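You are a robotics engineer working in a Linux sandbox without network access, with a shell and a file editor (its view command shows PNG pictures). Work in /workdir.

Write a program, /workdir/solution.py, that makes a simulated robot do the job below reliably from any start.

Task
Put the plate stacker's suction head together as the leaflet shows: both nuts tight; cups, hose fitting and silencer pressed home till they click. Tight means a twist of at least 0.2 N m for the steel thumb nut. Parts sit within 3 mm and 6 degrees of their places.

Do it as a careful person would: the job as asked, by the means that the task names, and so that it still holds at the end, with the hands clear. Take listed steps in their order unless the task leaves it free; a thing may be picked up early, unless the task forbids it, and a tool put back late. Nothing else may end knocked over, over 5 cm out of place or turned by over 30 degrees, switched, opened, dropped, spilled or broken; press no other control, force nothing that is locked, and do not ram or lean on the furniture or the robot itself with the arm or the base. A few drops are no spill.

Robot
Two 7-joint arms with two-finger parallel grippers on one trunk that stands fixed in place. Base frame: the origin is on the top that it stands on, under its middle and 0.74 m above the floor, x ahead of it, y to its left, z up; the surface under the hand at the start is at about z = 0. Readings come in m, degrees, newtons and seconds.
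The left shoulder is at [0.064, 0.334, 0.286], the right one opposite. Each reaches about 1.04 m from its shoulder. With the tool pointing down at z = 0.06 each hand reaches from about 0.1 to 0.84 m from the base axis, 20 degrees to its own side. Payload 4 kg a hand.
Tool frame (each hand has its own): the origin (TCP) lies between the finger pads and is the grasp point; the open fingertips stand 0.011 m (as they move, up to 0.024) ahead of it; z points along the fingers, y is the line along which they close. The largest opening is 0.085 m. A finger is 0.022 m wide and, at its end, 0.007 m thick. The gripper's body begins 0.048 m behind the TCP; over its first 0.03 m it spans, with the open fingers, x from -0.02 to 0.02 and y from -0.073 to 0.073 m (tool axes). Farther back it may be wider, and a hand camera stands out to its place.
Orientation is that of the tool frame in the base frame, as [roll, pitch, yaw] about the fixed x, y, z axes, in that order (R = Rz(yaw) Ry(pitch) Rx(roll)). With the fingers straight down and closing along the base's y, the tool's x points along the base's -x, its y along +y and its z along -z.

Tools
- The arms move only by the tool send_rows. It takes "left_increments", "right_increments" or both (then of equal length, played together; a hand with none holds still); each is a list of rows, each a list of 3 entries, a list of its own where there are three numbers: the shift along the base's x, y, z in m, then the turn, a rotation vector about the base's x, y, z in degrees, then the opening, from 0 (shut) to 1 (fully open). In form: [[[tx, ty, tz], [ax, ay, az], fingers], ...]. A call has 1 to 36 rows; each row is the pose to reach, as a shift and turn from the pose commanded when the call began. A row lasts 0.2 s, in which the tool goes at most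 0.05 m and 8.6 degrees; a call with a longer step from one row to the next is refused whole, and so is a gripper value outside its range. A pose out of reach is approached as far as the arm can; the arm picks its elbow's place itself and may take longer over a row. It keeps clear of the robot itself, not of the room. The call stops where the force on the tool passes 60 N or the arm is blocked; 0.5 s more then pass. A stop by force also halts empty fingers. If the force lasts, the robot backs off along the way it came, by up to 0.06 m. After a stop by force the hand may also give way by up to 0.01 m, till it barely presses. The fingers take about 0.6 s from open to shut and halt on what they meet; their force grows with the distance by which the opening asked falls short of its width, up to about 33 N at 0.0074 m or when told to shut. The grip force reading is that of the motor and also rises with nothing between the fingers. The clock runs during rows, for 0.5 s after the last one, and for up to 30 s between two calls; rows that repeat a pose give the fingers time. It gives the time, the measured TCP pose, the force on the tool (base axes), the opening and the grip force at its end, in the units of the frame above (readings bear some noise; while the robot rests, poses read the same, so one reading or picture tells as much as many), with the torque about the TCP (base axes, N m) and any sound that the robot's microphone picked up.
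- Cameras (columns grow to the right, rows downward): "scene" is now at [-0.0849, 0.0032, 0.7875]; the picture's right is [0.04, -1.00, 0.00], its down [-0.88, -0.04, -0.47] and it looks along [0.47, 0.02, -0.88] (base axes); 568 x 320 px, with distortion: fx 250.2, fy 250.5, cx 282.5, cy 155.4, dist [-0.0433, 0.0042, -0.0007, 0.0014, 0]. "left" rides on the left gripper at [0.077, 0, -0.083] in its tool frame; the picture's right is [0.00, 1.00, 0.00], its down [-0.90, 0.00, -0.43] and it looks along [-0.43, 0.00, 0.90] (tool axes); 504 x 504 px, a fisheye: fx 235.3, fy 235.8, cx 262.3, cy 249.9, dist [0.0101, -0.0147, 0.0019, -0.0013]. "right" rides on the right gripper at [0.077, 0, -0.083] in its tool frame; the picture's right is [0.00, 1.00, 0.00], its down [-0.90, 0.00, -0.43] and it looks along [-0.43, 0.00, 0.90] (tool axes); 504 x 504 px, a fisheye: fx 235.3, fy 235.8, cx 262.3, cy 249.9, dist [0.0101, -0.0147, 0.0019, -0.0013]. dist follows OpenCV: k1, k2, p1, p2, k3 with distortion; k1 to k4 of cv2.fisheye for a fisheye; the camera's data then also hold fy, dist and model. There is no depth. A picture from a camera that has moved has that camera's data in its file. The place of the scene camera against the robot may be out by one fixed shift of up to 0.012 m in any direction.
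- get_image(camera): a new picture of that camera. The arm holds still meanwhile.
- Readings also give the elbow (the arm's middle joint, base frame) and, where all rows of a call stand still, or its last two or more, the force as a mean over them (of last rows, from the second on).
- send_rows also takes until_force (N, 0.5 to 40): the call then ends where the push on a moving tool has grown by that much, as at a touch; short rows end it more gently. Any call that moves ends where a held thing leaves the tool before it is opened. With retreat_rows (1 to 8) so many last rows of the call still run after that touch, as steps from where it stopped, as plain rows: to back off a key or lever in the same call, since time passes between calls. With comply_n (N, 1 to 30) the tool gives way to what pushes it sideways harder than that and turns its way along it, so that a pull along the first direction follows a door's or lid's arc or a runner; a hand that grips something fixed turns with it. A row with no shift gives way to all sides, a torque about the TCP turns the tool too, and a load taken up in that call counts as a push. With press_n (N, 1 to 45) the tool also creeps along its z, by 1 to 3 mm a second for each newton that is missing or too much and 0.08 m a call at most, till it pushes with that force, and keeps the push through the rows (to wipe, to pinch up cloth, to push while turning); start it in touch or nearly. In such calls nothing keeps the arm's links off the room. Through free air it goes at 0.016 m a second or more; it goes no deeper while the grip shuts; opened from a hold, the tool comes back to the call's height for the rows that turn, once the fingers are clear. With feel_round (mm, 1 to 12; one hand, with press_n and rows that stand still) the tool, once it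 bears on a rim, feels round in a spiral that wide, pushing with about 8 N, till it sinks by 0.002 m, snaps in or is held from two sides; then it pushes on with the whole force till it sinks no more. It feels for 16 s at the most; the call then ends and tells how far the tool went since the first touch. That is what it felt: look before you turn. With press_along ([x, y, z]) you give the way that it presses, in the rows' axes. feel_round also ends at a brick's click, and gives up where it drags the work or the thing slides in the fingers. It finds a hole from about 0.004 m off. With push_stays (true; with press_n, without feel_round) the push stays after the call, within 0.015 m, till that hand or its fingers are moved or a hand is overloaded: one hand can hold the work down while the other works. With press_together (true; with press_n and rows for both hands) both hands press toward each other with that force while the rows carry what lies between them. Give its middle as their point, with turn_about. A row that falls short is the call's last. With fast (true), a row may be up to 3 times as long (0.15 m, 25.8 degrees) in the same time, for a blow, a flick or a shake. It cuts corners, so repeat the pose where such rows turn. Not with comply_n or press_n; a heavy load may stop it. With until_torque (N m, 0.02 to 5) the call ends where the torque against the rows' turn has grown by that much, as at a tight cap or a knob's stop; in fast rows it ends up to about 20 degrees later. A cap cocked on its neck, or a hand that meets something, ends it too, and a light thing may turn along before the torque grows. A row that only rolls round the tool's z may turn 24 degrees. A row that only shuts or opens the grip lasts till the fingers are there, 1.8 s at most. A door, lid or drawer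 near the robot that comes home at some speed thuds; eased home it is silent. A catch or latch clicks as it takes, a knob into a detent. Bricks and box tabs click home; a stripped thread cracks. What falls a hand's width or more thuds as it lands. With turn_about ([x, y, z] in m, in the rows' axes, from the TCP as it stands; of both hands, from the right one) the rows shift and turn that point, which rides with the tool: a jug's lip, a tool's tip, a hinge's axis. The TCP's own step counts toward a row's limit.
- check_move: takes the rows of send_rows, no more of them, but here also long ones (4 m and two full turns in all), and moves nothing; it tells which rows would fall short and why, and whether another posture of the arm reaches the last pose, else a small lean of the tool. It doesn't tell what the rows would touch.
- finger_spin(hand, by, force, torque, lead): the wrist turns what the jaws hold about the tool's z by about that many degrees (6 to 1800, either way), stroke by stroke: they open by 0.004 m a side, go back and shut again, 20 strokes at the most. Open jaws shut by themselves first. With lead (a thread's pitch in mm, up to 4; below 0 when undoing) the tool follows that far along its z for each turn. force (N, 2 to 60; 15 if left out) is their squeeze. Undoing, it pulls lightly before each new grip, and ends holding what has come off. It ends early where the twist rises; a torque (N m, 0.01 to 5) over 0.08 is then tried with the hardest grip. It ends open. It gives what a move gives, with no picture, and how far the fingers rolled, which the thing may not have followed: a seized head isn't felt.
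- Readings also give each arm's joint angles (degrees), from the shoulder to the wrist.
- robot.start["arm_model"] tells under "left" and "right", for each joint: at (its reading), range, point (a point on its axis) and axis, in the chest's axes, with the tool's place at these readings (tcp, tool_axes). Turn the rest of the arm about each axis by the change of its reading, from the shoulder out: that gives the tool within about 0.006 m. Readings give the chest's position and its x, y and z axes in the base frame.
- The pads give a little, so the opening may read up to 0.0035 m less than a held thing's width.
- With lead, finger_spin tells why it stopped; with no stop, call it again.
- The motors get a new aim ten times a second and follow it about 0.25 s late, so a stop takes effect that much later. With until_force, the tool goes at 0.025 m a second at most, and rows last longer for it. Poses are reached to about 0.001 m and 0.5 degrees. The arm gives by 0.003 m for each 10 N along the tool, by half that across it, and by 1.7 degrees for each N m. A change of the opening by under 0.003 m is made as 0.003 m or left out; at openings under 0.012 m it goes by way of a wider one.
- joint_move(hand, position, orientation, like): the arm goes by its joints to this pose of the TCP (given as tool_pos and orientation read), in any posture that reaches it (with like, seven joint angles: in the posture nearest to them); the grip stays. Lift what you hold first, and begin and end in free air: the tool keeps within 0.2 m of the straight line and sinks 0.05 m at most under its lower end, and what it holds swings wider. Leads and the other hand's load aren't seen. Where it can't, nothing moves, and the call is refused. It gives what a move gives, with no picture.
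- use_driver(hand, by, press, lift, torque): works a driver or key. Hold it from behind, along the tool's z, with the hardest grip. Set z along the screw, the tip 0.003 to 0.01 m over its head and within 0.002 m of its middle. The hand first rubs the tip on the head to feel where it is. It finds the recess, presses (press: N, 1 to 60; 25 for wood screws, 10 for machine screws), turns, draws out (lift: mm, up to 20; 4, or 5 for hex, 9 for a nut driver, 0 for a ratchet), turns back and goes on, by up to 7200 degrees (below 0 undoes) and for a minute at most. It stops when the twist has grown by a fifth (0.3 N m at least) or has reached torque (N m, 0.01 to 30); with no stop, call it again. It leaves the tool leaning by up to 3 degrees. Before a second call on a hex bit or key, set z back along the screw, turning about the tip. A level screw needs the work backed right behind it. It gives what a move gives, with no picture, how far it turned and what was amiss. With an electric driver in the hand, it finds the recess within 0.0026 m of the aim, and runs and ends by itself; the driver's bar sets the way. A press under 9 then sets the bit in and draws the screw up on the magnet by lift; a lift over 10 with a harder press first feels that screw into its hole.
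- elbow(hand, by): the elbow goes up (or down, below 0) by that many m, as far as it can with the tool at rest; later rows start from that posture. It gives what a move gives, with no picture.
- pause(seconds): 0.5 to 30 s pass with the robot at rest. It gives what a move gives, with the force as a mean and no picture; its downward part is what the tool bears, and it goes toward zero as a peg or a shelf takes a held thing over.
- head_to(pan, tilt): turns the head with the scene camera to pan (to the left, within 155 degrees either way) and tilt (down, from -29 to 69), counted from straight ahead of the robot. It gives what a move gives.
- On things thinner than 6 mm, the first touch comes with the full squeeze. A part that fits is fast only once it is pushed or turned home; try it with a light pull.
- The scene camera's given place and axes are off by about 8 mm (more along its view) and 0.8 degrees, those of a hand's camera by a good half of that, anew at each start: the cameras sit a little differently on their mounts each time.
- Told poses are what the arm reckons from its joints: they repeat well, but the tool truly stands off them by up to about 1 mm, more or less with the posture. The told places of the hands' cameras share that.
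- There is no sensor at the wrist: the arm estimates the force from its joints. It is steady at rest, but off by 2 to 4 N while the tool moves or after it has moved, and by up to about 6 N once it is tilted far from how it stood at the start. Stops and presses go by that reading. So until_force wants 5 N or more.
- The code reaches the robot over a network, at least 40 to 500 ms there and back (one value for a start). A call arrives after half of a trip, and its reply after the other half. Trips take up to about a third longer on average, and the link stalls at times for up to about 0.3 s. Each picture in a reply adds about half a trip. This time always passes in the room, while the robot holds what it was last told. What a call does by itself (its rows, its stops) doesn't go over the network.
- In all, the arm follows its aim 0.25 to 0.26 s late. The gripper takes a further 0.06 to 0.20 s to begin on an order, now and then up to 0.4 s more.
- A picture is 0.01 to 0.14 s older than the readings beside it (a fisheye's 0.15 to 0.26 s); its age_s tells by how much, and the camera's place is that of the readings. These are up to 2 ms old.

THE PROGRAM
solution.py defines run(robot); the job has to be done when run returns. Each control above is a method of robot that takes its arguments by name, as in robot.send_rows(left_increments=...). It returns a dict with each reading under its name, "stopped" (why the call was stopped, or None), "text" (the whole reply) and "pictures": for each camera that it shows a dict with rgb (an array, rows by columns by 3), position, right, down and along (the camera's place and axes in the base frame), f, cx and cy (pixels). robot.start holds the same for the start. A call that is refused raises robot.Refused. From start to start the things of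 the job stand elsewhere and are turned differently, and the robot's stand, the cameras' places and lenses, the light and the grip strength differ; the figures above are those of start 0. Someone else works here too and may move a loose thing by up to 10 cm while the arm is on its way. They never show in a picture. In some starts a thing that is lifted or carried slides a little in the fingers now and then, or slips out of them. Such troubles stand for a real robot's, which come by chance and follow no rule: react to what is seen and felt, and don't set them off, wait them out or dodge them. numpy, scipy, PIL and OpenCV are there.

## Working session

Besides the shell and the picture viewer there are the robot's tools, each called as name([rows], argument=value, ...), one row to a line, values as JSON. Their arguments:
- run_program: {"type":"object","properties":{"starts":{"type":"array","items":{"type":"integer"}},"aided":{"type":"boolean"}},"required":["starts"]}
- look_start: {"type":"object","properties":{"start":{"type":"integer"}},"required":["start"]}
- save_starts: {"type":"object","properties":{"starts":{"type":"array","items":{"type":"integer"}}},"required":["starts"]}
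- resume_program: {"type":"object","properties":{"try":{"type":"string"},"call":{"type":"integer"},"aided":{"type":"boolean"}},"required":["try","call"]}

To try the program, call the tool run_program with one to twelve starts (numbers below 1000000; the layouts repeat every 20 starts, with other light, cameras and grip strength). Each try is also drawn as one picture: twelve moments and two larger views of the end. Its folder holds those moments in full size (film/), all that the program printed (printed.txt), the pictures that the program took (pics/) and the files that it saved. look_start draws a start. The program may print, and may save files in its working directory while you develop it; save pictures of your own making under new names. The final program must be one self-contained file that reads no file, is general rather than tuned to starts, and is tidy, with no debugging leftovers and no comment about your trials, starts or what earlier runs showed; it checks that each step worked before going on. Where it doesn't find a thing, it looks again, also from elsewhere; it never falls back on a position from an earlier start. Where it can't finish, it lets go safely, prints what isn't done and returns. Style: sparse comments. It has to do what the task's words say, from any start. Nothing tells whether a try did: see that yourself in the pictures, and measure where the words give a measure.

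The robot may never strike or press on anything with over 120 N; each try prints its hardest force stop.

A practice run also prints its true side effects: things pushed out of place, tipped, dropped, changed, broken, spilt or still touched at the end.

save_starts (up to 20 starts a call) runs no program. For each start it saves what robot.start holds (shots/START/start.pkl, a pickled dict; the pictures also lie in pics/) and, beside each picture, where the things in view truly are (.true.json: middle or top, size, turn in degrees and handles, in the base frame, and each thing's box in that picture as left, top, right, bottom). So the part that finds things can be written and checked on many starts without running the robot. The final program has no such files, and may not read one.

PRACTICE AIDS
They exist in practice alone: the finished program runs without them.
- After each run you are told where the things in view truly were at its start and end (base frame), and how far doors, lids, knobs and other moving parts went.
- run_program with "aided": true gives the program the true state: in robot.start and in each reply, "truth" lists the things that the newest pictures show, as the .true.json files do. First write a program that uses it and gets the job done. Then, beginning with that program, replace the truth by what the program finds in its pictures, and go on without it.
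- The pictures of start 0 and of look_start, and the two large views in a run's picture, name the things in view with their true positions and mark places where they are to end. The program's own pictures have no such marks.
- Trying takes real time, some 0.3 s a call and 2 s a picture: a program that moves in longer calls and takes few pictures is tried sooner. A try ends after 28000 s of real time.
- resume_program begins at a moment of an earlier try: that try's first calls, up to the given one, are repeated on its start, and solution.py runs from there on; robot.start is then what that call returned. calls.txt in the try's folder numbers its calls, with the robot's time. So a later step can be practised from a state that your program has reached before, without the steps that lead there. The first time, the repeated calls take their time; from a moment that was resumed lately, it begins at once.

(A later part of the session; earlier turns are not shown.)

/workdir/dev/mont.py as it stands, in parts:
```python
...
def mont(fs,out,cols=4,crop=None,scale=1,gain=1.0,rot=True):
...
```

```bash
cd /workdir; cat src/a_geometry.py src/b_kinematics.py src/c_shapes.py
```

```text
"""Assembles the plate stacker's suction head in the order of its leaflet."""
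import itertools

import cv2
import numpy as np
from scipy.optimize import least_squares
from scipy.spatial.transform import Rotation

MM = 1e-3
EX, EY, EZ = np.eye(3)
CAMERA_AT = np.array([0.077, 0.0, -0.083])
DOWN = np.diag([-1.0, 1.0, -1.0])


class Trouble(Exception):
    """A step did not work out; it may be tried again."""


def unit(v):
    v = np.asarray(v, float)
    return v / (np.linalg.norm(v, axis=-1, keepdims=True) + 1e-12)


def turn(vector):
    return Rotation.from_rotvec(vector).as_matrix()


def about_z(degrees):
    return turn(np.radians(degrees) * EZ)


def rotvec(R):
    return Rotation.from_matrix(R).as_rotvec()


def angle(a, b):
    return float(np.degrees(np.arccos(np.clip(unit(a) @ unit(b), -1, 1))))


def attitude(yaw=0.0, tilt=0.0, side=0.0):
    """Tool axes: fingers down, the camera toward the robot; tilt swings the fingers away from the camera."""
    return about_z(yaw) @ turn(np.radians(side) * EX) @ turn(-np.radians(tilt) * EY) @ DOWN


def frame_of(axis):
    z = unit(axis)
    x = unit(np.cross(EY if abs(z[1]) < 0.9 else EX, z))
    return np.column_stack([x, np.cross(z, x), z])


class Pose:
    def __init__(self, p=(0, 0, 0), R=np.eye(3)):
        self.p, self.R = np.array(p, float), np.array(R, float)

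    def __call__(self, points):
        return np.asarray(points, float) @ self.R.T + self.p

    def __mul__(self, other):
        return Pose(self(other.p), self.R @ other.R)

    def inv(self):
        return Pose(-self.p @ self.R, self.R.T)

    def local(self, points):
        return (np.asarray(points, float) - self.p) @ self.R

    def shifted(self, d):
        return Pose(self.p + d, self.R)

    def nudged(self, v):
        """Moved by a shift and a rotation vector in its own axes."""
        return self * Pose(v[:3], turn(v[3:6]))

    @property
    def axis(self):
        return self.R[:, 2]


# ---------------------------------------------------------------- kinematics

def spin(k, a):
    """Rotations by the angles a about axis k (1 is y, 2 is z)."""
    i, j = (k + 1) % 3, (k + 2) % 3
    R = np.zeros(np.shape(a) + (3, 3))
    R[..., k, k] = 1
    R[..., i, i] = R[..., j, j] = np.cos(a)
    R[..., j, i] = np.sin(a)
    R[..., i, j] = -np.sin(a)
    return R


def wrap(a):
    return (a + np.pi) % (2 * np.pi) - np.pi


class Chain:
    """A shoulder-elbow-wrist arm whose joints turn about z, y, z, y, z, y, z when it stands upright."""
    AXES = (2, 1, 2, 1, 2, 1, 2)

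    def __init__(self, model, chest):
        points = np.array(model['point'] + [model['tcp']])
        R, self.links, self.signs = np.eye(3), [], []
        for i, k in enumerate(self.AXES):
            axis = unit(model['axis'][i])
            self.signs.append(np.sign((R @ axis)[k]))
            R = R @ turn(-np.radians(model['at'][i]) * axis)
            self.links.append(R @ (points[i + 1] - points[i]))
        self.signs = np.array(self.signs)
        self.tool = np.diag(np.sign(np.diag(R @ np.array(model['tool_axes']).T)))
        self.foot = points[0] + chest
        self.low, self.high = np.radians(model['range']).T

    def forward(self, q):
        """Joint points with the TCP last, joint axes and tool axes for joint angles of shape (n, 7)."""
        R, points, axes = np.eye(3), [np.tile(self.foot, (len(q), 1))], []
        for i, k in enumerate(self.AXES):
            R = R @ spin(k, self.signs[i] * q[:, i])
            axes.append(R[:, :, k] * self.signs[i])
            points.append(points[-1] + R @ self.links[i])
        return np.stack(points, 1), np.stack(axes, 1), R @ self.tool

    def pose(self, q):
        points, _, R = self.forward(q[None])
        return Pose(points[0, -1], R[0])

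    def track(self, q, p, R, steps=4):
        """Least joint motion from q to the poses (p, R); also tells which were reached."""
        for _ in range(steps):
            points, axes, now = self.forward(q)
            miss = np.concatenate([p - points[:, -1], rotvec(R @ now.transpose(0, 2, 1))], 1)
            J = np.concatenate([np.cross(axes, points[:, -1:] - points[:, :-1]), axes], 2)
            dq = (J @ np.linalg.solve(J.transpose(0, 2, 1) @ J + 1e-5 * np.eye(6), miss[..., None]))[..., 0]
            q = q + np.clip(dq, -0.3, 0.3)
        return q, np.abs(miss).max(1) < 1e-3

    def postures(self, p, R, swivels):
        """Joint angles of shape (poses, variants, 7) for a set of upper-arm rolls and both wrist flips."""
        upper, fore, hand = (sum(link[2] for link in self.links[i:i + 2]) for i in (1, 3, 5))
        reach = p - R[:, :, 2] * hand - self.foot - self.links[0][2] * EZ
        bend = np.arccos(np.clip(((reach ** 2).sum(1) - upper ** 2 - fore ** 2) / (2 * upper * fore), -1, 1))
        found = []
        for roll in np.radians(swivels):
            vx, vy = fore * np.sin(bend) * np.cos(roll), fore * np.sin(bend) * np.sin(roll)
            out = np.sqrt(np.maximum(reach[:, 0] ** 2 + reach[:, 1] ** 2 - vy ** 2, 1e-6))
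            lean = np.arctan2(out, reach[:, 2]) - np.arctan2(vx, upper + fore * np.cos(bend))
            pan = np.arctan2(reach[:, 1], reach[:, 0]) - np.arctan2(vy, out)
            W = (spin(2, pan) @ spin(1, lean) @ spin(2, roll) @ spin(1, bend)).transpose(0, 2, 1) @ R @ self.tool
            for s in (1, -1):
                wrist = [np.arctan2(s * W[:, 1, 2], s * W[:, 0, 2]), s * np.arccos(np.clip(W[:, 2, 2], -1, 1)),
                         np.arctan2(s * W[:, 2, 1], -s * W[:, 2, 0])]
                found.append(np.column_stack([pan, lean, np.full(len(p), roll), bend] + wrist) * self.signs)
        q = np.stack(found, 1)
        n = q.shape[1]
        q, reached = self.track(q.reshape(-1, 7), np.repeat(p, n, 0), np.repeat(R, n, 0))
        return wrap(q).reshape(-1, n, 7), reached.reshape(-1, n)

    def margins(self, q):
        return np.degrees(np.minimum(q - self.low, self.high - q))


# ---------------------------------------------------------------- shapes of the robot and the station

TABLE, STEEL, DARK, PLEATS, BRASS, BRONZE, BLUE, RED, OTHER = range(9)


class Shape:
    """A box, or a cylinder about its z axis when round. A pad widens it for collision checks."""

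    def __init__(self, pose, half, skin=OTHER, round=False, pad=0.0):
        self.pose, self.half, self.skin, self.round, self.pad = pose, np.array(half, float), skin, round, pad

    def placed(self, pose):
        return Shape(pose * self.pose, self.half, self.skin, self.round, self.pad)

    def distance(self, points):
        d = np.abs(self.pose.local(points))
        if self.round:
            d = np.stack([np.hypot(d[..., 0], d[..., 1]), d[..., 2]], -1) - self.half[1:]
        else:
            d = d - self.half
        return np.linalg.norm(np.maximum(d, 0), axis=-1) + np.minimum(d.max(-1), 0) - self.pad

    def hit(self, origin, rays):
        """How far each ray runs before it meets the shape."""
        o, d = self.pose.local(origin), rays @ self.pose.R + 1e-12
        a, b = (-self.half - o) / d, (self.half - o) / d
        near, far = np.minimum(a, b).max(-1), np.maximum(a, b).min(-1)
        if self.round:
            k = d[..., 0] ** 2 + d[..., 1] ** 2
            mid = -(d[..., :2] @ o[:2]) / k
            span = mid ** 2 - (o[:2] @ o[:2] - self.half[0] ** 2) / k
            root = np.sqrt(np.maximum(span, 0))
            near, far = np.maximum(near, mid - root), np.minimum(far, mid + root)
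        return np.where((near < far) & (near > 0), near, np.inf)

    def surface(self, spacing):
        counts = np.ceil(2 * self.half / spacing).astype(int) + 1
        grid = np.stack(np.meshgrid(*[np.linspace(-1, 1, n) for n in counts]), -1).reshape(-1, 3)
        grid = grid[np.abs(grid).max(1) == 1]
        if self.round:
            grid[:, :2] /= np.maximum(np.hypot(grid[:, :1], grid[:, 1:2]), 1)
        return self.pose(grid * self.half)


def block(x, y, z, skin=OTHER, pad=0.0):
    """A box from its ranges in mm."""
    ranges = np.array([x, y, z]) * MM
    return Shape(Pose(ranges.mean(1)), np.ptp(ranges, axis=1) / 2, skin, pad=pad)


def rod(a, b, radius, skin=OTHER, pad=0.0):
    a, b = np.array(a, float), np.array(b, float)
    return Shape(Pose((a + b) / 2, frame_of(b - a)), [radius, radius, np.linalg.norm(b - a) / 2], skin, True, pad)


def clearance(shapes, points, radii=0.0, enough=0.03):
    """Least gap between the shapes and each set of spheres; points has the shape (sets, spheres, 3)."""
    radii = np.broadcast_to(radii, points.shape[:-1])
    gaps = np.full(points.shape[:-1], enough)
    low, high = points.min((0, 1)), points.max((0, 1))
    for shape in shapes:
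        reach = np.abs(shape.pose.R) @ shape.half + shape.pad + enough
        a, b = shape.pose.p - reach, shape.pose.p + reach
        if (a > high + radii.max()).any() or (b < low - radii.max()).any():
            continue
        near = (points[..., 2] - radii < b[2]) & (points[..., 1] + radii > a[1]) & (points[..., 1] - radii < b[1])
        gaps[near] = np.minimum(gaps[near], shape.distance(points[near]) - radii[near])
    return gaps.min(-1)


def fingertip(width):
    """How far the fingertips stand ahead of the TCP."""
    return np.sqrt(0.0575 ** 2 - (width / 2 - 0.0057) ** 2) - 0.033


def gripper_shapes(width):
    """The pads first, then the linkage and the palm, in tool axes."""
    h, tip = width / 2 / MM, fingertip(width) / MM
    swing = 0.8 * (1 - h / 42.5) - 0.13
    crank = (30.6 + 31.8 * np.cos(swing), -83 + 31.8 * np.sin(swing))
    pads = [block((-11, 11), (h, h + 7), (tip - 38, tip)), block((-9, 9), (h + 7, h + 12.5), (tip - 38, tip - 6))]
    links = [block((-14, 14), (h + 1, h + 16), (tip - 52, tip - 38))]
    knee = (h + 25.5, tip - 50.5)
    for a, b, wide in (((13.2, -77), (h + 7.5, tip - 44), 19.5), (crank, knee, 18), ((h + 9, tip - 41), knee, 14)):
        a, b = np.array([0, *a]) * MM, np.array([0, *b]) * MM
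        along = unit(b - a)
        pose = Pose((a + b) / 2, np.column_stack([EX, np.cross(along, EX), along]))
        links.append(Shape(pose, [wide * MM, 0.0065, np.linalg.norm(b - a) / 2 + 0.004]))
    half_turn = Pose(R=about_z(180))
    return (pads + [s.placed(half_turn) for s in pads],
            links + [s.placed(half_turn) for s in links] + [block((-20, 20), (-25, 25), (-100, -48))])


def gripper_spheres(width):
    pads, links = gripper_shapes(width)
    groups = [(s.surface(0.0056), 0.0) for s in pads] + [(s.surface(0.014), 0.002) for s in links]
    groups += [([(0, y, -0.082) for y in (-0.028, 0.028)], 0.022),
               ([(0, 0, z) for z in np.arange(-0.118, -0.31, -0.022)], 0.042),
               ([(0.084, 0, -0.1)], 0.028), ([(0.053, 0, -0.112)], 0.02),
               ([(0.056, y, -0.158) for y in (-0.03, 0, 0.03)], 0.027)]
    return np.vstack([g for g, _ in groups]), np.concatenate([np.full(len(g), r) for g, r in groups])


def limb_spheres(points):
    """Spheres along the upper arm and the forearm, from joint points of shape (n, 8, 3)."""
    upper, fore = np.linspace(0.35, 1, 8)[:, None], np.linspace(0.1, 1, 9)[:, None]
    centres = [points[:, 1:2] * (1 - upper) + points[:, 3:4] * upper, points[:, 3:4] * (1 - fore) + points[:, 5:6] * fore]
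    return np.concatenate(centres, 1), np.r_[np.full(8, 0.06), np.linspace(0.06, 0.05, 9)]


POST = [rod((0, 0, 0), (0, 0, 0.09), 0.055, pad=0.003), block((-130, 66), (-28, 28), (88, 107), pad=0.004),
        rod((0, 0, 0.1), (-0.11, 0, 0.8), 0.03, pad=0.01)]

# The station in its own frame: the origin is on the table under the middle of the manifold bar.
BAR_TOP = 0.052
PLATE_SEAT = 0.068
PLATE_TOP = 0.074
STUD_TOP = 0.0855
BORES = [(x, y) for x in (0.017, -0.017) for y in (0.036, -0.036)]
STUDS = [(0.0, 0.078), (0.0, -0.078)]
AIR_IN, EXHAUST = (0.0, 0.119), (0.0, -0.119)
STEM_RACK = [(0.004, 0.217 + 0.042 * k, 0.006) for k in range(4)]
TABLE_TOP = block((-360, 460), (-620, 620), (-100, 0), TABLE)
FIXTURES = [
    TABLE_TOP,
    block((-400, 480), (620, 2000), (-100, 10)),
    block((475, 600), (-2000, 2000), (-100, 1500)),
    block((-52, 52), (-150, 150), (0, 8), BLUE),
    block((-32, 32), (-135, 135), (8, 52), STEEL),
    block((-64, 24), (196, 364), (0, 32), STEEL), block((-64, 24), (184, 376), (0, 4), STEEL),
    block((-64, 24), (-364, -196), (0, 20), STEEL), block((-64, 24), (-376, -184), (0, 4), STEEL),
    block((68, 132), (200, 208), (0, 12), STEEL), block((68, 132), (312, 320), (0, 12), STEEL),
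    block((-32, -14), (99, 135), (51, 52.1)), block((-32, -14), (-135, -99), (51, 52.1)),
    *[block((-44, 44), (y - 14, y + 14), (8, 38), BLUE) for y in (-99, 99)],
    *[rod((-0.049, y, 0.023), (0.049, y, 0.023), 0.005, STEEL) for y in (-0.099, 0.099)],
    *[rod((x, y, BAR_TOP), (x, y, top), r, STEEL) for x, y in STUDS for top, r in ((PLATE_SEAT, 0.008), (STUD_TOP, 0.004))],
]


def leaflet_shapes(pose, spare=0.0):
    """The leaflet and the stand behind it; pose is the middle of its lower edge."""
    face = pose * Pose(R=turn(np.radians(30) * EY))
    half = 210 + spare / MM
    return [block((0, 150), (-half, half), (0, 300), pad=0.006 + spare).placed(face)]
```

```bash
cd /workdir; cat src/d_camera.py src/e1_station.py src/f_arm.py
```

```text
# ---------------------------------------------------------------- pictures

def camera_pose(picture):
    u, _, vt = np.linalg.svd(np.column_stack([picture['right'], picture['down'], picture['along']]))
    return Pose(picture['position'], u @ vt)


def sample(image, uv):
    flat = np.asarray(uv, np.float32).reshape(-1, 2)
    grid = np.zeros((len(flat) // 1024 * 1024 + 1024, 2), np.float32)
    grid[:len(flat)] = flat
    values = cv2.remap(image, grid.reshape(-1, 1024, 2), None, cv2.INTER_LINEAR)
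    return values.reshape((-1,) + image.shape[2:])[:len(flat)].reshape(np.shape(uv)[:-1] + image.shape[2:])


class View:
    """A picture with the pose of its camera; for a hand's camera also the tool's pose and opening."""

    def __init__(self, picture, cam, tool=None, width=0.0, robot=()):
        self.cam, self.tool, self.width, self.robot = cam, tool, width, list(robot)
        self.rgb = cv2.GaussianBlur(np.asarray(picture['rgb'], np.float32), (0, 0), 0.6)
        self.f = np.array([picture['f'], picture.get('fy', picture['f'])])
        self.centre = np.array([picture['cx'], picture['cy']])
        self.k = np.array(picture.get('dist', np.zeros(5)), float)
        self.fisheye = picture.get('model') == 'fisheye'

    def bend(self, theta):
        t, k = theta ** 2, self.k
        return 1 + t * (k[0] + t * (k[1] + t * (k[2] + t * k[3])))

    def project(self, points, cam=None):
        q = (cam or self.cam).local(points)
        if self.fisheye:
            r = np.hypot(q[..., :1], q[..., 1:2]) + 1e-12
            theta = np.minimum(np.arctan2(r, q[..., 2:]), 1.5)
            return q[..., :2] / r * theta * self.bend(theta) * self.f + self.centre
        xy = np.clip(q[..., :2] / np.maximum(q[..., 2:], 1e-3), -2, 2)
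        r2 = (xy ** 2).sum(-1, keepdims=True)
        return xy * (1 + r2 * (self.k[0] + r2 * self.k[1])) * self.f + self.centre

    def rays(self, uv):
        xy = (np.asarray(uv, float) - self.centre) / self.f
        r = theta = np.linalg.norm(xy, axis=-1, keepdims=True) + 1e-12
        for _ in range(4):
            theta = r / self.bend(theta)
        return np.concatenate([xy / r * np.sin(theta), np.cos(theta)], -1) @ self.cam.R.T

    def inside(self, uv, margin=6):
        size = np.array(self.rgb.shape[1::-1])
        framed = ((uv > margin) & (uv < size - margin)).all(-1)
        return framed & (np.linalg.norm(uv - self.centre, axis=-1) < 250 - margin) if self.fisheye else framed

    def in_sight(self, points, shapes, slack=0.0015):
        """Which points show in the picture with neither the robot nor one of the shapes before them."""
        away = points - self.cam.p
        far = np.linalg.norm(away, axis=-1)
        seen = self.inside(self.project(points))
        for shape in self.robot + list(shapes):
            seen &= shape.hit(self.cam.p, away / far[..., None]) > far - slack
        return seen

    def normals(self, points, tangents):
        uv = self.project(points)
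        along = unit(self.project(points + 1e-4 * tangents) - uv)
        return uv, along[:, ::-1] * (1, -1)

    def steps(self, uv, normal, offsets):
        """Colour change per pixel across a line, at offsets along its normal."""
        along = normal[:, ::-1] * (-1, 1)
        at = uv[:, None] + offsets[:, None] * normal[:, None]
        change = sum(sample(self.rgb, at + 0.6 * normal[:, None] + s * along[:, None])
                     - sample(self.rgb, at - 0.6 * normal[:, None] + s * along[:, None]) for s in (-0.8, 0, 0.8))
        return np.linalg.norm(change, axis=-1) / 3.6

    def edges(self, points, tangents, reach):
        """The picture's edge next to each point of an outline: its pixel, its normal and whether there is one."""
        uv, normal = self.normals(points, tangents)
        offsets = np.arange(-reach - 0.5, reach + 0.6, 0.25)
        g = self.steps(uv, normal, offsets)
        peak = (g[:, 1:-1] >= g[:, :-2]) & (g[:, 1:-1] > g[:, 2:])
        worth = peak * np.sqrt(g[:, 1:-1]) * np.exp(-0.7 * (offsets[1:-1] / reach) ** 2)
        i, k = np.arange(len(g)), worth.argmax(1) + 1
        a, b, c = g[i, k - 1], g[i, k], g[i, k + 1]
        offset = offsets[k] + 0.125 * np.clip((a - c) / (a - 2 * b + c - 1e-9), -1, 1)
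        return uv + offset[:, None] * normal, normal, (worth.max(1) > 0) & (b > 4)


def circle(centre, radius, n):
    a = (np.arange(n) + 0.5) * 2 * np.pi / n
    return np.c_[radius * np.cos(a), radius * np.sin(a), 0 * a] + centre, np.c_[-np.sin(a), np.cos(a), 0 * a]


def stroke(a, b, n):
    a, b = np.array(a, float), np.array(b, float)
    return a + (np.arange(n)[:, None] + 0.5) / n * (b - a), np.tile(unit(b - a), (n, 1))


def rectangle(hx, hy, z, spacing=0.008):
    corners = np.array([(-hx, -hy, z), (hx, -hy, z), (hx, hy, z), (-hx, hy, z)])
    return [stroke(a, b, int(np.linalg.norm(b - a) / spacing)) for a, b in zip(corners, np.roll(corners, -1, 0))]


def joined(curves):
    return np.vstack([c[0] for c in curves]), np.vstack([c[1] for c in curves])


def bar_outline(bores=True):
    curves = rectangle(0.03175, 0.135, BAR_TOP) + rectangle(0.052, 0.15, 0.0078, 0.012)
    curves += [circle((x, y, BAR_TOP), 0.00525, 16) for x, y in (AIR_IN, EXHAUST)]
    if bores:
        curves += [circle((0, 0, BAR_TOP), 0.0114, 28)] + [circle((x, y, BAR_TOP), 0.00837, 20) for x, y in BORES]
    return joined(curves)


def fit_edges(views, place, outlines, start, spread, reaches=(3, 2, 1.5), prior=None):
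    """Fits parameters so that the outlines fall on the pictures' edges.

    place(v, i) gives the outline's pose and the camera's pose for view i, outlines(v, i) its visible points and
    tangents. spread holds the parameters' standard deviations about prior. Returns them and the share that fits.
    """
    v, spread = np.array(start, float), np.array(spread, float)
    prior = v.copy() if prior is None else prior
    share = 0.0
    for reach in reaches:
        matches, total = [], 0
        for i, view in enumerate(views):
            pose, cam = place(v, i)
            points, tangents = outlines(v, i)
            if len(points):
                seen = view.cam * cam.inv() * pose
                uv, normal, found = view.edges(seen(points), tangents @ seen.R.T, reach)
                matches.append((i, points[found], uv[found], normal[found]))
                total += len(points)
        if sum(len(m[1]) for m in matches) < 8:
            return v, 0.0

        def misses(u):
            gaps = []
            for i, points, uv, normal in matches:
                pose, cam = place(u, i)
                gaps.append(((views[i].project(pose(points), cam) - uv) * normal).sum(1))
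            return np.concatenate(gaps)

        scale = max(0.35, reach / 4)
        for _ in range(3):
            r = misses(v)
            J = np.column_stack([(misses(v + 1e-6 * e) - r) / 1e-6 for e in np.eye(len(v))])
            weight = 1 / (1 + (r / scale) ** 2) / 0.7 ** 2
            v = v - np.linalg.solve((J.T * weight) @ J + np.diag(spread ** -2), (J.T * weight) @ r + (v - prior) / spread ** 2)
        share = (np.abs(misses(v)) < 0.8).sum() / total
    return v, share


# ---------------------------------------------------------------- finding the station

def rough_station(view):
    """Matches the blue plate, the grey bar on it and the table around it in a top view of the scene picture."""
    cell = 0.004
    x, y = np.meshgrid(np.arange(-0.1, 0.8, cell), np.arange(-0.8, 0.8, cell), indexing='ij')
    layers = []
    for z in (0.008, BAR_TOP):
        rgb = sample(view.rgb, view.project(np.stack([x, y, np.full_like(x, z)], -1))) + 8
        layers.append(np.log(rgb[..., 2] / rgb[..., 0]))
    table = np.median(layers[0][(np.abs(x - 0.25) < 0.2) & (np.abs(y) < 0.35)])
    low, high = (layer - table for layer in layers)
    blue, plain, grey = low > 0.8, np.abs(low) < 0.12, (high > 0.15) & (high < 0.7)
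    u, v = np.meshgrid(np.arange(-50, 51) * cell, np.arange(-50, 51) * cell, indexing='ij')
    best, found = 1.6, None
    for yaw in range(-30, 31, 2):
        a, b, _ = np.moveaxis(np.stack([u, v, 0 * u], -1) @ about_z(yaw), -1, 0)
        zones = ((blue, (a > -0.052) & (a < -0.032) & (np.abs(b) < 0.15)),
                 (grey, (np.abs(a) < 0.03) & (np.abs(b) < 0.135)),
                 (plain, ((a > -0.075) & (a < -0.056) & (np.abs(b) < 0.15))
                  | ((np.abs(a + 0.01) < 0.05) & (np.abs(np.abs(b) - 0.165) < 0.012))))
        shares = [cv2.filter2D(mask.astype(np.float32), -1, np.float32(zone / zone.sum())) for mask, zone in zones]
        score = np.where(shares[0] > 0.4, sum(shares), 0)
        i = np.unravel_index(score.argmax(), score.shape)
        if score[i] > best:
            best, found = score[i], Pose((x[i], y[i], 0), about_z(yaw))
    return found


def match_outline(view, pose, outline, shifts, yaws):
    """The pose, among shifted and turned ones, whose outline lies on the strongest edges."""
    points, tangents = outline
    best, found = -1.0, pose
    for yaw in yaws:
        turned = Pose(pose.p, about_z(yaw) @ pose.R)
        world = turned(points)
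        _, normal = view.normals(world, tangents @ turned.R.T)
        uv = view.project(world + shifts[:, None])
        change = np.linalg.norm(sample(view.rgb, uv + 1.5 * normal) - sample(view.rgb, uv - 1.5 * normal), axis=-1)
        score = (np.minimum(change, 50) * view.inside(uv)).mean(1)
        if score.max() > best:
            best, found = score.max(), turned.shifted(shifts[score.argmax()])
    return found


def grid(reach, step, heights=(0.0,)):
    side = np.arange(-reach, reach + step / 2, step)
    return np.array(list(itertools.product(side, side, heights)))


def station_edges(view, pose, outline, shapes=()):
    points, tangents = outline
    seen = view.in_sight(pose(points), [s.placed(pose) for s in FIXTURES] + list(shapes))
    return points[seen], tangents[seen]


def fit_mount(views, mount, station):
    """The camera's pose on the hand and the bar's pose that agree best with all views."""
    outline = bar_outline()
    bar = match_outline(views[0], station, outline, grid(0.032, 0.0016), np.arange(-4, 4.1, 1))
    loose = []
    for view in views:
        rough = match_outline(view, bar, outline, grid(0.015, 0.0015, (-0.006, -0.002, 0.002, 0.006)), (-1, 0, 1))
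        visible = station_edges(view, rough, outline)
        v, _ = fit_edges([view], lambda v, i: (rough.nudged(v), view.cam), lambda v, i: visible, np.zeros(6),
                         [0.01] * 3 + [0.02] * 3, (4, 3, 2))
        loose.append(rough.nudged(v))

    def place(v, i):
        return Pose(bar.p + v[6:9], turn(v[9] * EZ) @ bar.R), views[i].tool.shifted(v[10 + 3 * i:13 + 3 * i]) * mount.nudged(v)

    def disagreement(v):
        corners = np.array([(x, y, BAR_TOP) for x in (-0.03, 0.03) for y in (-0.1, 0.1)])
        gaps = [cam.local(pose(corners)) - view.cam.local(seen(corners))
                for (pose, cam), view, seen in zip((place(v, i) for i in range(len(views))), views, loose)]
        return np.r_[np.ravel(gaps) / 0.0005, (v - prior) / spread]

    spread = np.array([0.006] * 3 + [0.012] * 3 + [0.02, 0.02, 0.0007, 0.1] + [0.0002] * 3 * len(views))
    prior = np.zeros(len(spread))
    prior[8] = -bar.p[2]
    v = least_squares(disagreement, prior, x_scale=spread, loss='soft_l1').x
    visible = [station_edges(view, seen, outline) for view, seen in zip(views, loose)]
    v, share = fit_edges(views, place, lambda v, i: visible[i], v, spread, (2.5, 1.5, 1.5), prior)
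    return mount.nudged(v), place(v, 0)[0], share


# ---------------------------------------------------------------- one arm

class Arm:
    """Poses are in the frame of the measured station; bias leads from the arm's own readings to it."""

    def __init__(self, robot, side):
        self.robot, self.side = robot, side
        self.chain = Chain(robot.start['arm_model'][side], np.array(robot.start['chest position']))
        self.bias = np.zeros(3)
        self.read(robot.start)
        self.aim, self.grip = self.told, 1.0
        self.mount = Pose(CAMERA_AT, (self.told.inv() * camera_pose(robot.start['pictures'][side])).R)
        self.load, self.parked = [], False

    def read(self, reply):
        def of(name):
            return reply[f'{self.side}_{name}']
        self.reply = reply
        self.told = Pose(of('tool_pos'), Rotation.from_euler('xyz', of('orientation'), degrees=True).as_matrix())
        self.q = np.radians(of('joint angles'))
        self.width, self.force = of('grip_width'), np.array(of('wrist_force'))

    @property
    def pose(self):
        return self.told.shifted(self.bias)

    @property
    def goal(self):
        return self.aim.shifted(self.bias)

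    def call(self, control, aim, **arguments):
        try:
            reply = getattr(self.robot, control)(**arguments)
        except self.robot.Refused as refusal:
            raise Trouble(f'{control} was refused: {refusal}') from None
        self.read(reply)
        self.parked = False
        astray = aim is None or reply['stopped'] or any('out of reach' in key for key in reply)
        self.aim = self.told if astray else aim
        return reply

    def rows(self, goal, step):
        shift, twist = goal.p - self.goal.p, np.degrees(rotvec(goal.R @ self.aim.R.T))
        n = int(np.clip(np.ceil(max(np.linalg.norm(shift) / step, np.linalg.norm(twist) / 6)), 1, 30))
        return [[(shift * k / n).tolist(), (twist * k / n).tolist(), self.grip] for k in range(1, n + 1)]

    def line(self, goal, step=0.025, hold=0, **options):
        rows = self.rows(goal, step)
        aim = None if 'press_n' in options else goal.shifted(-self.bias)
        return self.call('send_rows', aim, **{f'{self.side}_increments': rows + rows[-1:] * hold}, **options)

    def set_width(self, width):
        self.grip = float(np.clip(width / 0.085, 0, 1))
        return self.line(self.goal)

    def swing(self, q):
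        pose = self.chain.pose(q)
        orientation = Rotation.from_matrix(pose.R).as_euler('xyz', degrees=True)
        return self.call('joint_move', pose, hand=self.side, position=pose.p.tolist(), orientation=orientation.tolist(),
                         like=np.degrees(q).tolist())

    def column(self):
        return rod(self.chain.foot * (1, 1, 0), self.chain.foot + 0.175 * EZ, 0.047, pad=0.004)

    def shapes(self):
        points = self.chain.forward(self.q[None])[0][0]
        return [self.column(), rod(points[1], points[3], 0.058), rod(points[3], points[5], 0.055),
                rod(points[5], self.pose((0, 0, -0.1)), 0.048), block((-40, 100), (-75, 75), (-170, 24)).placed(self.pose)]

    def spheres(self, width=None):
        points, radii = gripper_spheres(self.width if width is None else width)
        extra = np.vstack([np.zeros((0, 3))] + [s.surface(0.012) for s in self.load])
        return np.vstack([points, extra]), np.r_[radii, np.zeros(len(extra))]
```

```bash
cd /workdir; cat src/g_cell.py dev/survey_main.py dev/mont.py dev/geo.py
```

```text
# ---------------------------------------------------------------- moving about the station

SWIVELS = (0, 25, -25, 50, -50, 75, -75)


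def stack(poses):
    return np.array([pose.p for pose in poses]), np.array([pose.R for pose in poses])


def spread_out(points, p, R):
    return points @ R.transpose(0, 2, 1) + p[:, None]


class Cell:
    """Both arms, what stands around them, and moves that keep clear of it."""

    def __init__(self, robot):
        self.robot = robot
        self.arms = [Arm(robot, 'left'), Arm(robot, 'right')]
        self.station = None
        self.fixtures = POST + [block((-2000, 2000), (-2000, 2000), (-100, 120))]
        self.leaflet = []
        self.parts = []

    def other(self, arm):
        return self.arms[arm is self.arms[0]]

    def scenery(self, but=()):
        return self.fixtures + self.leaflet + [s for part in self.parts if part not in but for s in part.shapes()]

    def obstacles(self, arm, but=()):
        rival = self.other(arm)
        return self.scenery(but) + (rival.shapes() if rival.parked else [rival.column()])

    def limb_gap(self, arm, q, shapes):
        points = arm.chain.forward(q)[0]
        return clearance(shapes, *limb_spheres(points), enough=0.06)

    def postures(self, arm, poses, rises, near=None):
        """For each pose the best joint angles at the last of the rises above it, and their cost."""
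        chain, (p, R) = arm.chain, stack(poses)
        q, good = chain.postures(p, R, SWIVELS)
        n = q.shape[1]
        q, good, p, R = q.reshape(-1, 7), good.ravel(), np.repeat(p, n, 0), np.repeat(R, n, 0)
        cost = np.where(good, 0.5 * np.abs(q[:, 2]) + 0.15 * np.abs(q[:, 4]) + 0.3 * (q[:, 5] < 0), np.inf)
        shapes = self.fixtures + self.leaflet + [self.other(arm).column()]
        for rise in (0, *rises):
            i = np.flatnonzero(np.isfinite(cost) & (chain.margins(q).min(1) > 0))
            if not len(i):
                return q[::n], np.full(len(poses), np.inf)
            q[i], reached = chain.track(q[i], p[i] + rise * EZ, R[i])
            margin, gap = chain.margins(q[i]), self.limb_gap(arm, q[i], shapes)
            penalty = (np.maximum(1 - margin / (25, 15, 25, 10, 25, 15, 25), 0) ** 2).sum(1) + (0.06 - gap) * 10
            good = reached & (margin > (6, 6, 6, 1.5, 6, 4, 6)).all(1) & (gap > 0.01)
            cost, before = np.full(len(q), np.inf), cost
            cost[i] = np.where(good, before[i] + penalty / (1 + len(rises)), np.inf)
        cost += 0.12 * np.abs(q - (arm.q if near is None else near)).max(1)
        best = cost.reshape(-1, n).argmin(1) + n * np.arange(len(poses))
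        return q[best], cost[best]

    def route_gaps(self, arm, route):
        q = np.vstack([np.linspace(a, b, int(np.abs(b - a).max() / 0.05) + 2) for a, b in zip(route, route[1:])])
        points, _, R = arm.chain.forward(q)
        shapes = self.scenery() + self.other(arm).shapes()
        local, radii = arm.spheres()
        hand = clearance(shapes + [arm.column()], spread_out(local, points[:, -1], R), radii)
        return np.minimum(hand, self.limb_gap(arm, q, shapes))

    def routes(self, arm, goal):
        def raised(q, rise):
            pose = arm.chain.pose(q)
            higher = arm.chain.track(q[None], pose.p[None] + rise * EZ, pose.R[None], 6)[0][0]
            return np.clip(higher, arm.chain.low + 0.02, arm.chain.high - 0.02)

        def tucked(q):
            return np.r_[q[0], np.radians([-5, 0, 95, 0, 90]), q[6]]

        yield [goal]
        for a, b in ((0.05, 0), (0, 0.05), (0.05, 0.05), (0.12, 0.05), (0.05, 0.12), (0.12, 0.12), (0.22, 0.22)):
            yield [raised(arm.q, a)] * bool(a) + [raised(goal, b)] * bool(b) + [goal]
        for rise in (0.08, 0.16):
            start, end = raised(arm.q, rise), raised(goal, rise)
            for middle in ([tucked((start + end) / 2)], [tucked(start), tucked(end)]):
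                yield [start, *middle, end, goal]

    def travel(self, arm, goal):
        """Goes by the joints to a posture in free air, after the other arm has made way."""
        if not self.other(arm).parked:
            self.park(self.other(arm))
        self.follow(arm, goal)

    def follow(self, arm, goal):
        for route in self.routes(arm, goal):
            gaps = self.route_gaps(arm, [arm.q] + route)
            if gaps.min() >= min(0.02, gaps[0] - 0.002, gaps[-1] - 0.002):
                break
        else:
            raise Trouble(f'no clear way for the {arm.side} arm')
        for a, b in zip([arm.q] + route, route):
            legs = int(np.abs(b - a)[:6].max() / np.radians(65)) + 1
            for q in np.linspace(a, b, legs + 1)[1:]:
                if arm.swing(q)['stopped']:
                    raise Trouble(arm.reply['stopped'])

    def park(self, arm):
        side = np.sign(arm.chain.foot[1]) * arm.chain.signs[0]
        self.follow(arm, np.r_[np.radians([85 * side, 0, 0, 100, 0, 80]), np.clip(arm.q[6], -2.6, 2.6)])
        arm.parked = True

    def look(self, arm):
        """A picture from the arm's camera at rest."""
        picture = self.robot.get_image(camera=arm.side)['pictures'][arm.side]
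        own = [s.placed(arm.pose) for s in sum(gripper_shapes(arm.width), [])]
        body = own + [arm.column()] + self.other(arm).shapes()
        return View(picture, arm.pose * arm.mount, arm.pose, arm.width, body)

    def vantage(self, arm, point, distance, avoid=()):
        """A posture from which the camera sees the point well, from another side than the places to avoid."""
        poses, costs = [], []
        for yaw, tilt, aside in itertools.product(range(0, 360, 30), (-25, -10, 5, 20), (0.0, 0.35)):
            R = attitude(yaw, tilt)
            ray = R @ turn(aside * EY) @ arm.mount.axis
            poses.append(Pose(point - distance * ray - R @ arm.mount.p, R))
            same = sum(max(0.0, 1 - angle(ray, point - place) / 30) for place in avoid)
            costs.append((angle(ray, -EZ) / 40) ** 2 + 0.3 * aside + abs(tilt) / 150 + 2 * same)
        p, R = stack(poses)
        shapes = self.obstacles(arm) + [arm.column()]
        local, radii = arm.spheres(0.085)
        free = clearance(shapes, spread_out(local, p, R), radii) > 0.02
        back = unit(p + R @ arm.mount.p - point)
        blocked = sum(np.any([s.hit(point + 0.02 * d + 0.012 * EZ, back) < distance for s in self.fixtures + shapes[-6:]], 0)
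                      for d in (EX, -EX, EY, -EY))
        q, cost = self.postures(arm, poses, ())
        cost = np.where(free, cost + costs + 0.4 * blocked, np.inf)
        return q[cost.argmin()], cost.min()

    def look_at(self, point, distance, avoid=()):
        options = [(*self.vantage(arm, point, distance, avoid), arm) for arm in self.arms if not arm.load]
        q, cost, arm = min(options, key=lambda option: option[1] + 0.5 * option[2].parked)
        if not np.isfinite(cost):
            raise Trouble('no place to look from')
        self.travel(arm, q)
        if arm.width < 0.08:
            arm.set_width(0.085)
        return self.look(arm)

    def find_station(self):
        """Finds the blue fixture plate roughly with the scene camera."""
        self.park(self.arms[1])
        self.park(self.arms[0])
        for pan in (None, 0, 35, -35):
            if pan is not None:
                self.robot.head_to(pan=pan, tilt=62)
            picture = self.robot.get_image(camera='scene')['pictures']['scene']
            pose = rough_station(View(picture, camera_pose(picture)))
            if pose:
                return self.set_station(pose)
        raise Trouble('the fixture was not found')

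    def set_station(self, pose):
        self.station = pose
        self.fixtures = POST + [s.placed(pose) for s in FIXTURES]
        self.leaflet = leaflet_shapes(pose * Pose((0.24, 0, 0)), spare=0.04)

    def calibrate(self, arm, first):
        """Measures from turned views of the bar how the camera sits on the hand, and where the bar is for this arm."""
        views = []
        side = np.sign(arm.chain.foot[1])
        for yaw, y, z, tilt in ((0, 0.0, 0.13, 0), (90, 0.0, 0.15, 0), (180, 0.0, 0.13, 0), (150, 0.02, 0.17, -15)):
            poses = [self.station * Pose((0, y * side + dy, z), attitude(yaw * s, tilt)) for s in (1, -1) for dy in (0, -0.05 * side)]
            q, cost = self.postures(arm, poses, ())
            if np.isfinite(cost.min()):
                self.travel(arm, q[(cost + (0, 0.5, 0, 0.5)).argmin()])
                arm.set_width(0.085)
                views.append(self.look(arm))
        if len(views) < 3:
            raise Trouble('the bar is out of reach')
        mount, bar, share = fit_mount(views, arm.mount, self.station)
        if share < 0.6:
            raise Trouble('the bar does not show as expected')
        arm.mount = mount
        if first:
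            self.set_station(Pose(bar.p * (1, 1, 0), bar.R))
        arm.bias = arm.bias + self.station.p - bar.p
        return views

def run(robot):
    import pickle, time
    c = Cell(robot); keep = []
    get = robot.get_image
    def spy(camera):
        r = get(camera=camera); keep.append(dict(camera=camera, picture=r['pictures'][camera], truth=r.get('truth'))); return r
    class Proxy:
        def __getattr__(s, k): return spy if k == 'get_image' else getattr(robot, k)
    c.robot = Proxy()
    def note(view, arm, tag):
        k = keep[-1] if tag != 'cal' else None
        return dict(tool=(view.tool.p, view.tool.R), cam=(view.cam.p, view.cam.R), width=view.width, robot=[(s.pose.p, s.pose.R, s.half, s.round) for s in view.robot], tag=tag)
    c.find_station(); print('rough', c.station.p, rotvec(c.station.R)[2], time.process_time())
    out = []
    for i, arm in enumerate(c.arms):
        n = len(keep); old = arm.mount
        views = c.calibrate(arm, i == 0)
        d = old.inv() * arm.mount
        print(arm.side, 'mount', (d.p * 1e3).round(2), np.degrees(rotvec(d.R)).round(2), 'bar', c.station.p.round(4), round(np.degrees(rotvec(c.station.R)[2]), 2), 'bias', (arm.bias * 1e3).round(2), 't', arm.reply['t'], round(time.process_time()))
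        for v, k in zip(views, keep[n:]):
            v.tool = v.tool.shifted(arm.bias); v.cam = v.tool * arm.mount; out.append({**k, **note(v, arm, 'cal')})
    for x, y in ((0.15, -0.14), (0.15, -0.42), (-0.15, -0.42), (-0.15, -0.14), (-0.15, 0.14), (-0.15, 0.42), (0.15, 0.42), (0.15, 0.14)):
        try:
            v = c.look_at(c.station((x, y, 0)), 0.27); out.append({**keep[-1], **note(v, None, 'survey')})
        except Trouble as e: print('T', x, y, e)
    print('t', max(a.reply['t'] for a in c.arms), time.process_time())
    pickle.dump(dict(station=(c.station.p, c.station.R), views=out, truth0=robot.start.get('truth')), open('survey.pkl', 'wb'))
import sys
from PIL import Image, ImageDraw
def mont(fs,out,cols=4,crop=None,scale=1,gain=1.0,rot=True):
    ims=[]
    for f in fs:
        im=Image.open(f).convert('RGB')
        if rot and 'scene' not in f: im=im.rotate(180)
        if crop: im=im.crop(crop)
        if gain!=1: im=im.point(lambda v:min(255,int(255*(v/255)**(1/gain))))
        im=im.resize((int(im.width*scale),int(im.height*scale)),Image.LANCZOS)
        ImageDraw.Draw(im).text((2,2),f.split('/')[-1],fill=(255,255,0)); ims.append(im)
    w=max(i.width for i in ims); h=max(i.height for i in ims)
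    o=Image.new('RGB',(w*min(cols,len(ims)),h*((len(ims)+cols-1)//cols)))
    for i,im in enumerate(ims): o.paste(im,((i%cols)*w,(i//cols)*h))
    o.save(out)
import numpy as np, cv2, json, pickle
from PIL import Image
class Cam:
    def __init__(s,p):
        s.p=np.array(p['position'],float)
        R=np.array([p['right'],p['down'],p['along']],float).T
        u,_,vt=np.linalg.svd(R); s.R=u@vt
        s.K=np.array([[p['f'],0,p['cx']],[0,p.get('fy',p['f']),p['cy']],[0,0,1.]])
        s.D=np.array(p['dist'],float); s.fish=p.get('model')=='fisheye'
        s.rgb=p.get('rgb')
    def proj(s,P):
        P=np.asarray(P,float); sh=P.shape[:-1]
        q=(P.reshape(-1,3)-s.p)@s.R
        if s.fish:
            r=np.hypot(q[:,0],q[:,1])+1e-12; th=np.arctan2(r,q[:,2]); t2=th*th
            td=th*(1+t2*(s.D[0]+t2*(s.D[1]+t2*(s.D[2]+t2*s.D[3]))))
            x=q[:,0]/r*td; y=q[:,1]/r*td
        else:
            a=q[:,0]/q[:,2]; b=q[:,1]/q[:,2]; r2=a*a+b*b; k1,k2,p1,p2,k3=s.D
            f=1+r2*(k1+r2*(k2+r2*k3))
            x=a*f+2*p1*a*b+p2*(r2+2*a*a); y=b*f+p1*(r2+2*b*b)+2*p2*a*b
        return np.stack([s.K[0,0]*x+s.K[0,2],s.K[1,1]*y+s.K[1,2]],-1).reshape(sh+(2,))
    def ray(s,uv):
        uv=np.asarray(uv,float); sh=uv.shape[:-1]; uv=uv.reshape(-1,2)
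        if s.fish:
            x=(uv[:,0]-s.K[0,2])/s.K[0,0]; y=(uv[:,1]-s.K[1,2])/s.K[1,1]
            td=np.hypot(x,y)+1e-12; th=td.copy()
            for _ in range(8):
                t2=th*th; th=td/(1+t2*(s.D[0]+t2*(s.D[1]+t2*(s.D[2]+t2*s.D[3]))))
            d=np.stack([x/td*np.sin(th),y/td*np.sin(th),np.cos(th)],-1)
        else:
            n=cv2.undistortPoints(uv.reshape(-1,1,2),s.K,s.D).reshape(-1,2)
            d=np.c_[n,np.ones(len(n))]; d/=np.linalg.norm(d,axis=1,keepdims=True)
        return (d@s.R.T).reshape(sh+(3,))
    def hit(s,uv,z):
        d=s.ray(uv); t=(z-s.p[2])/d[...,2]; return s.p+d*t[...,None]
    def ortho(s,x0,x1,y0,y1,z,res,img=None):
        xs=x1-res*np.arange(round((x1-x0)/res)); ys=y1-res*np.arange(round((y1-y0)/res))
        X,Y=np.meshgrid(xs,ys,indexing='ij')
        uv=s.proj(np.stack([X,Y,np.full_like(X,z)],-1)).astype(np.float32)
        return cv2.remap(s.rgb if img is None else img,uv[...,0],uv[...,1],cv2.INTER_CUBIC)
def load(png):
    p=json.load(open(png[:-4]+'.json')); p['rgb']=np.array(Image.open(png).convert('RGB')); return Cam(p)
def tri(cams,uvs):
    A=np.zeros((3,3)); b=np.zeros(3)
    for c,uv in zip(cams,uvs):
        d=c.ray(np.array(uv,float)); M=np.eye(3)-np.outer(d,d); A+=M; b+=M@c.p
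    return np.linalg.solve(A,b)
```

```bash
cd /workdir; cat src/*.py dev/survey_main.py > solution.py; python -c "import solution"
```

```text
(no output)
```

run_program(starts=[0], aided=true)

```text
start 0: the program ran to its end; ended at 133 s after 53 calls; force stops 0; side effects: none; picture: runs/007_start0/film.png
truly, at the start (base frame, m): guide bush middle [0.324, 0.254, 0.009], turned -140.0 degrees; plunger stem middle [0.294, 0.203, 0.039], turned -90.0 degrees; guide bush middle [0.381, -0.035, 0.016], turned 134.0 degrees; plunger stem middle [0.294, 0.161, 0.039], turned -90.0 degrees; guide bush middle [0.136, 0.034, 0.016], turned 156.0 degrees; plunger stem middle [0.294, 0.119, 0.039], turned -90.0 degrees; guide bush middle [0.277, 0.301, 0.016], turned -57.0 degrees; plunger stem middle [0.294, 0.077, 0.039], turned -90.0 degrees; dust filter middle [0.406, -0.159, 0.019], turned 51.0 degrees; keeper plate middle [0.39, 0.12, 0.015], turned -90.0 degrees; suction cup middle [0.248, -0.357, 0.031], turned -90.0 degrees; suction cup middle [0.248, -0.399, 0.031], turned -90.0 degrees; suction cup middle [0.248, -0.441, 0.031], turned -90.0 degrees; suction cup middle [0.248, -0.483, 0.031], turned -90.0 degrees; steel thumb nut middle [0.116, -0.448, 0.008], turned -152.0 degrees; steel thumb nut middle [0.402, -0.34, 0.008], turned -108.0 degrees
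truly, at the end (base frame, m): guide bush middle [0.324, 0.254, 0.009], turned -140.0 degrees; plunger stem middle [0.294, 0.203, 0.039], turned -90.0 degrees; guide bush middle [0.381, -0.035, 0.016], turned 134.0 degrees; plunger stem middle [0.294, 0.161, 0.039], turned -90.0 degrees; guide bush middle [0.136, 0.034, 0.016], turned 156.0 degrees; plunger stem middle [0.294, 0.119, 0.039], turned -90.0 degrees; guide bush middle [0.277, 0.301, 0.016], turned -57.0 degrees; plunger stem middle [0.294, 0.077, 0.039], turned -90.0 degrees; dust filter middle [0.406, -0.159, 0.019], turned 51.0 degrees; keeper plate middle [0.39, 0.12, 0.015], turned -90.0 degrees; suction cup middle [0.248, -0.357, 0.031], turned -90.0 degrees; suction cup middle [0.248, -0.399, 0.031], turned -90.0 degrees; suction cup middle [0.248, -0.441, 0.031], turned -90.0 degrees; suction cup middle [0.248, -0.483, 0.031], turned -90.0 degrees; steel thumb nut middle [0.116, -0.448, 0.008], turned -152.0 degrees; steel thumb nut middle [0.402, -0.34, 0.008], turned -108.0 degrees
rough [ 0.292 -0.136  0.   ] 0.0 1.311905612
left mount [ 2.91  1.6  -2.73] [-0.86 -0.   -0.37] bar [ 0.2894 -0.14    0.    ] 0.03 bias [ 0.  0. -0.] t 42.5 5
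right mount [1.25 1.62 4.7 ] [ 0.08 -0.19 -0.59] bar [ 0.2894 -0.14    0.    ] 0.03 bias [-0.36 -0.57  0.21] t 93.0 8
t 132.6 9.275158976
```

View /workdir/runs/007_start0/film.png

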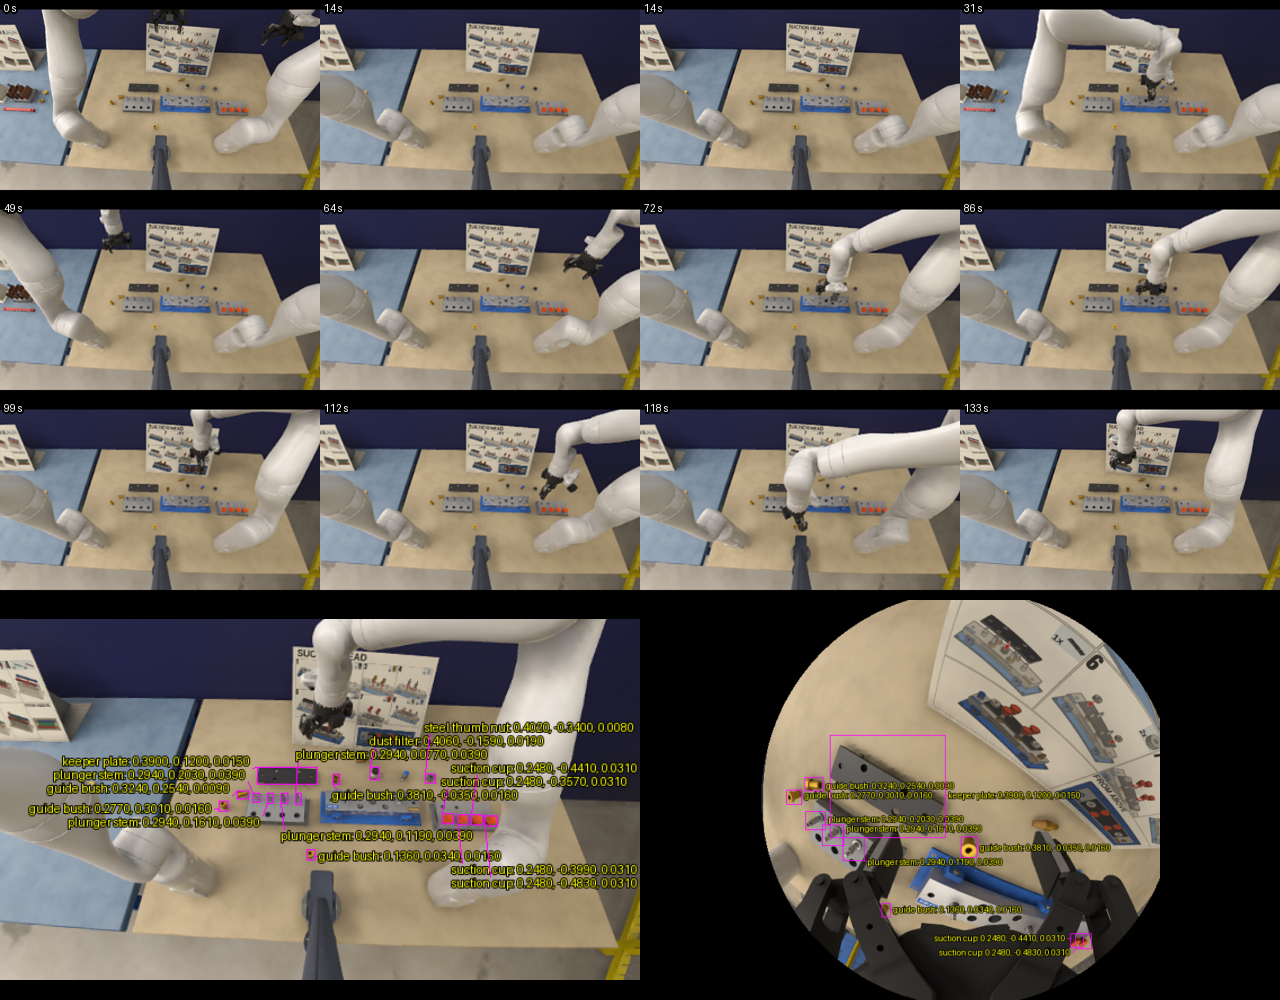

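```bash
cd /workdir; ls runs/007_start0 runs/007_start0/pics; cat runs/007_start0/calls.txt | cut -c1-200; python -c "
import sys,glob; sys.path.insert(0,'dev')
from mont import mont
fs=sorted(glob.glob('runs/007_start0/pics/*.png')); print(len(fs))
mont(fs[-16:],'/tmp/m.png',cols=4,scale=0.8)"
```

```text
runs/007_start0:
calls.txt
film
film.png
pics
printed.txt
solution.py
survey.pkl

runs/007_start0/pics:
000_left.json
000_left.png
000_right.json
000_right.png
000_scene.json
000_scene.png
007_scene.json
007_scene.png
013_left.json
013_left.png
017_left.json
017_left.png
021_left.json
021_left.png
024_left.json
024_left.png
035_right.json
035_right.png
039_right.json
039_right.png
043_right.json
043_right.png
047_right.json
047_right.png
050_right.json
050_right.png
053_right.json
053_right.png
056_right.json
056_right.png
060_right.json
060_right.png
063_right.json
063_right.png
066_right.json
066_right.png
068_right.json
068_right.png
070_right.json
070_right.png
1 2.9 s joint_move
2 6.1 s joint_move
3 9.9 s joint_move
4 13.6 s joint_move
5 13.9 s get_image
6 17.8 s joint_move
7 20.9 s joint_move
8 23.8 s joint_move
9 24.9 s send_rows
10 25.2 s get_image
11 31.0 s joint_move
12 32.0 s send_rows
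13 32.4 s get_image
14 38.0 s joint_move
15 39.0 s send_rows
16 39.4 s get_image
17 41.5 s joint_move
18 42.5 s send_rows
19 42.8 s get_image
20 49.3 s joint_move
21 52.6 s joint_move
22 56.0 s joint_move
23 64.1 s joint_move
24 72.2 s joint_move
25 73.3 s send_rows
26 73.6 s get_image
27 79.3 s joint_move
28 80.4 s send_rows
29 80.7 s get_image
30 86.5 s joint_move
31 87.5 s send_rows
32 87.8 s get_image
33 92.0 s joint_move
34 93.0 s send_rows
35 93.4 s get_image
36 98.9 s joint_move
37 99.2 s get_image
38 101.1 s joint_move
39 104.1 s joint_move
40 104.4 s get_image
41 107.5 s joint_move
42 107.8 s get_image
43 111.7 s joint_move
44 115.1 s joint_move
45 115.4 s get_image
46 118.1 s joint_move
47 118.4 s get_image
48 127.0 s joint_move
49 127.4 s get_image
50 129.8 s joint_move
51 130.2 s get_image
52 132.6 s joint_move
53 132.9 s get_image
20
```

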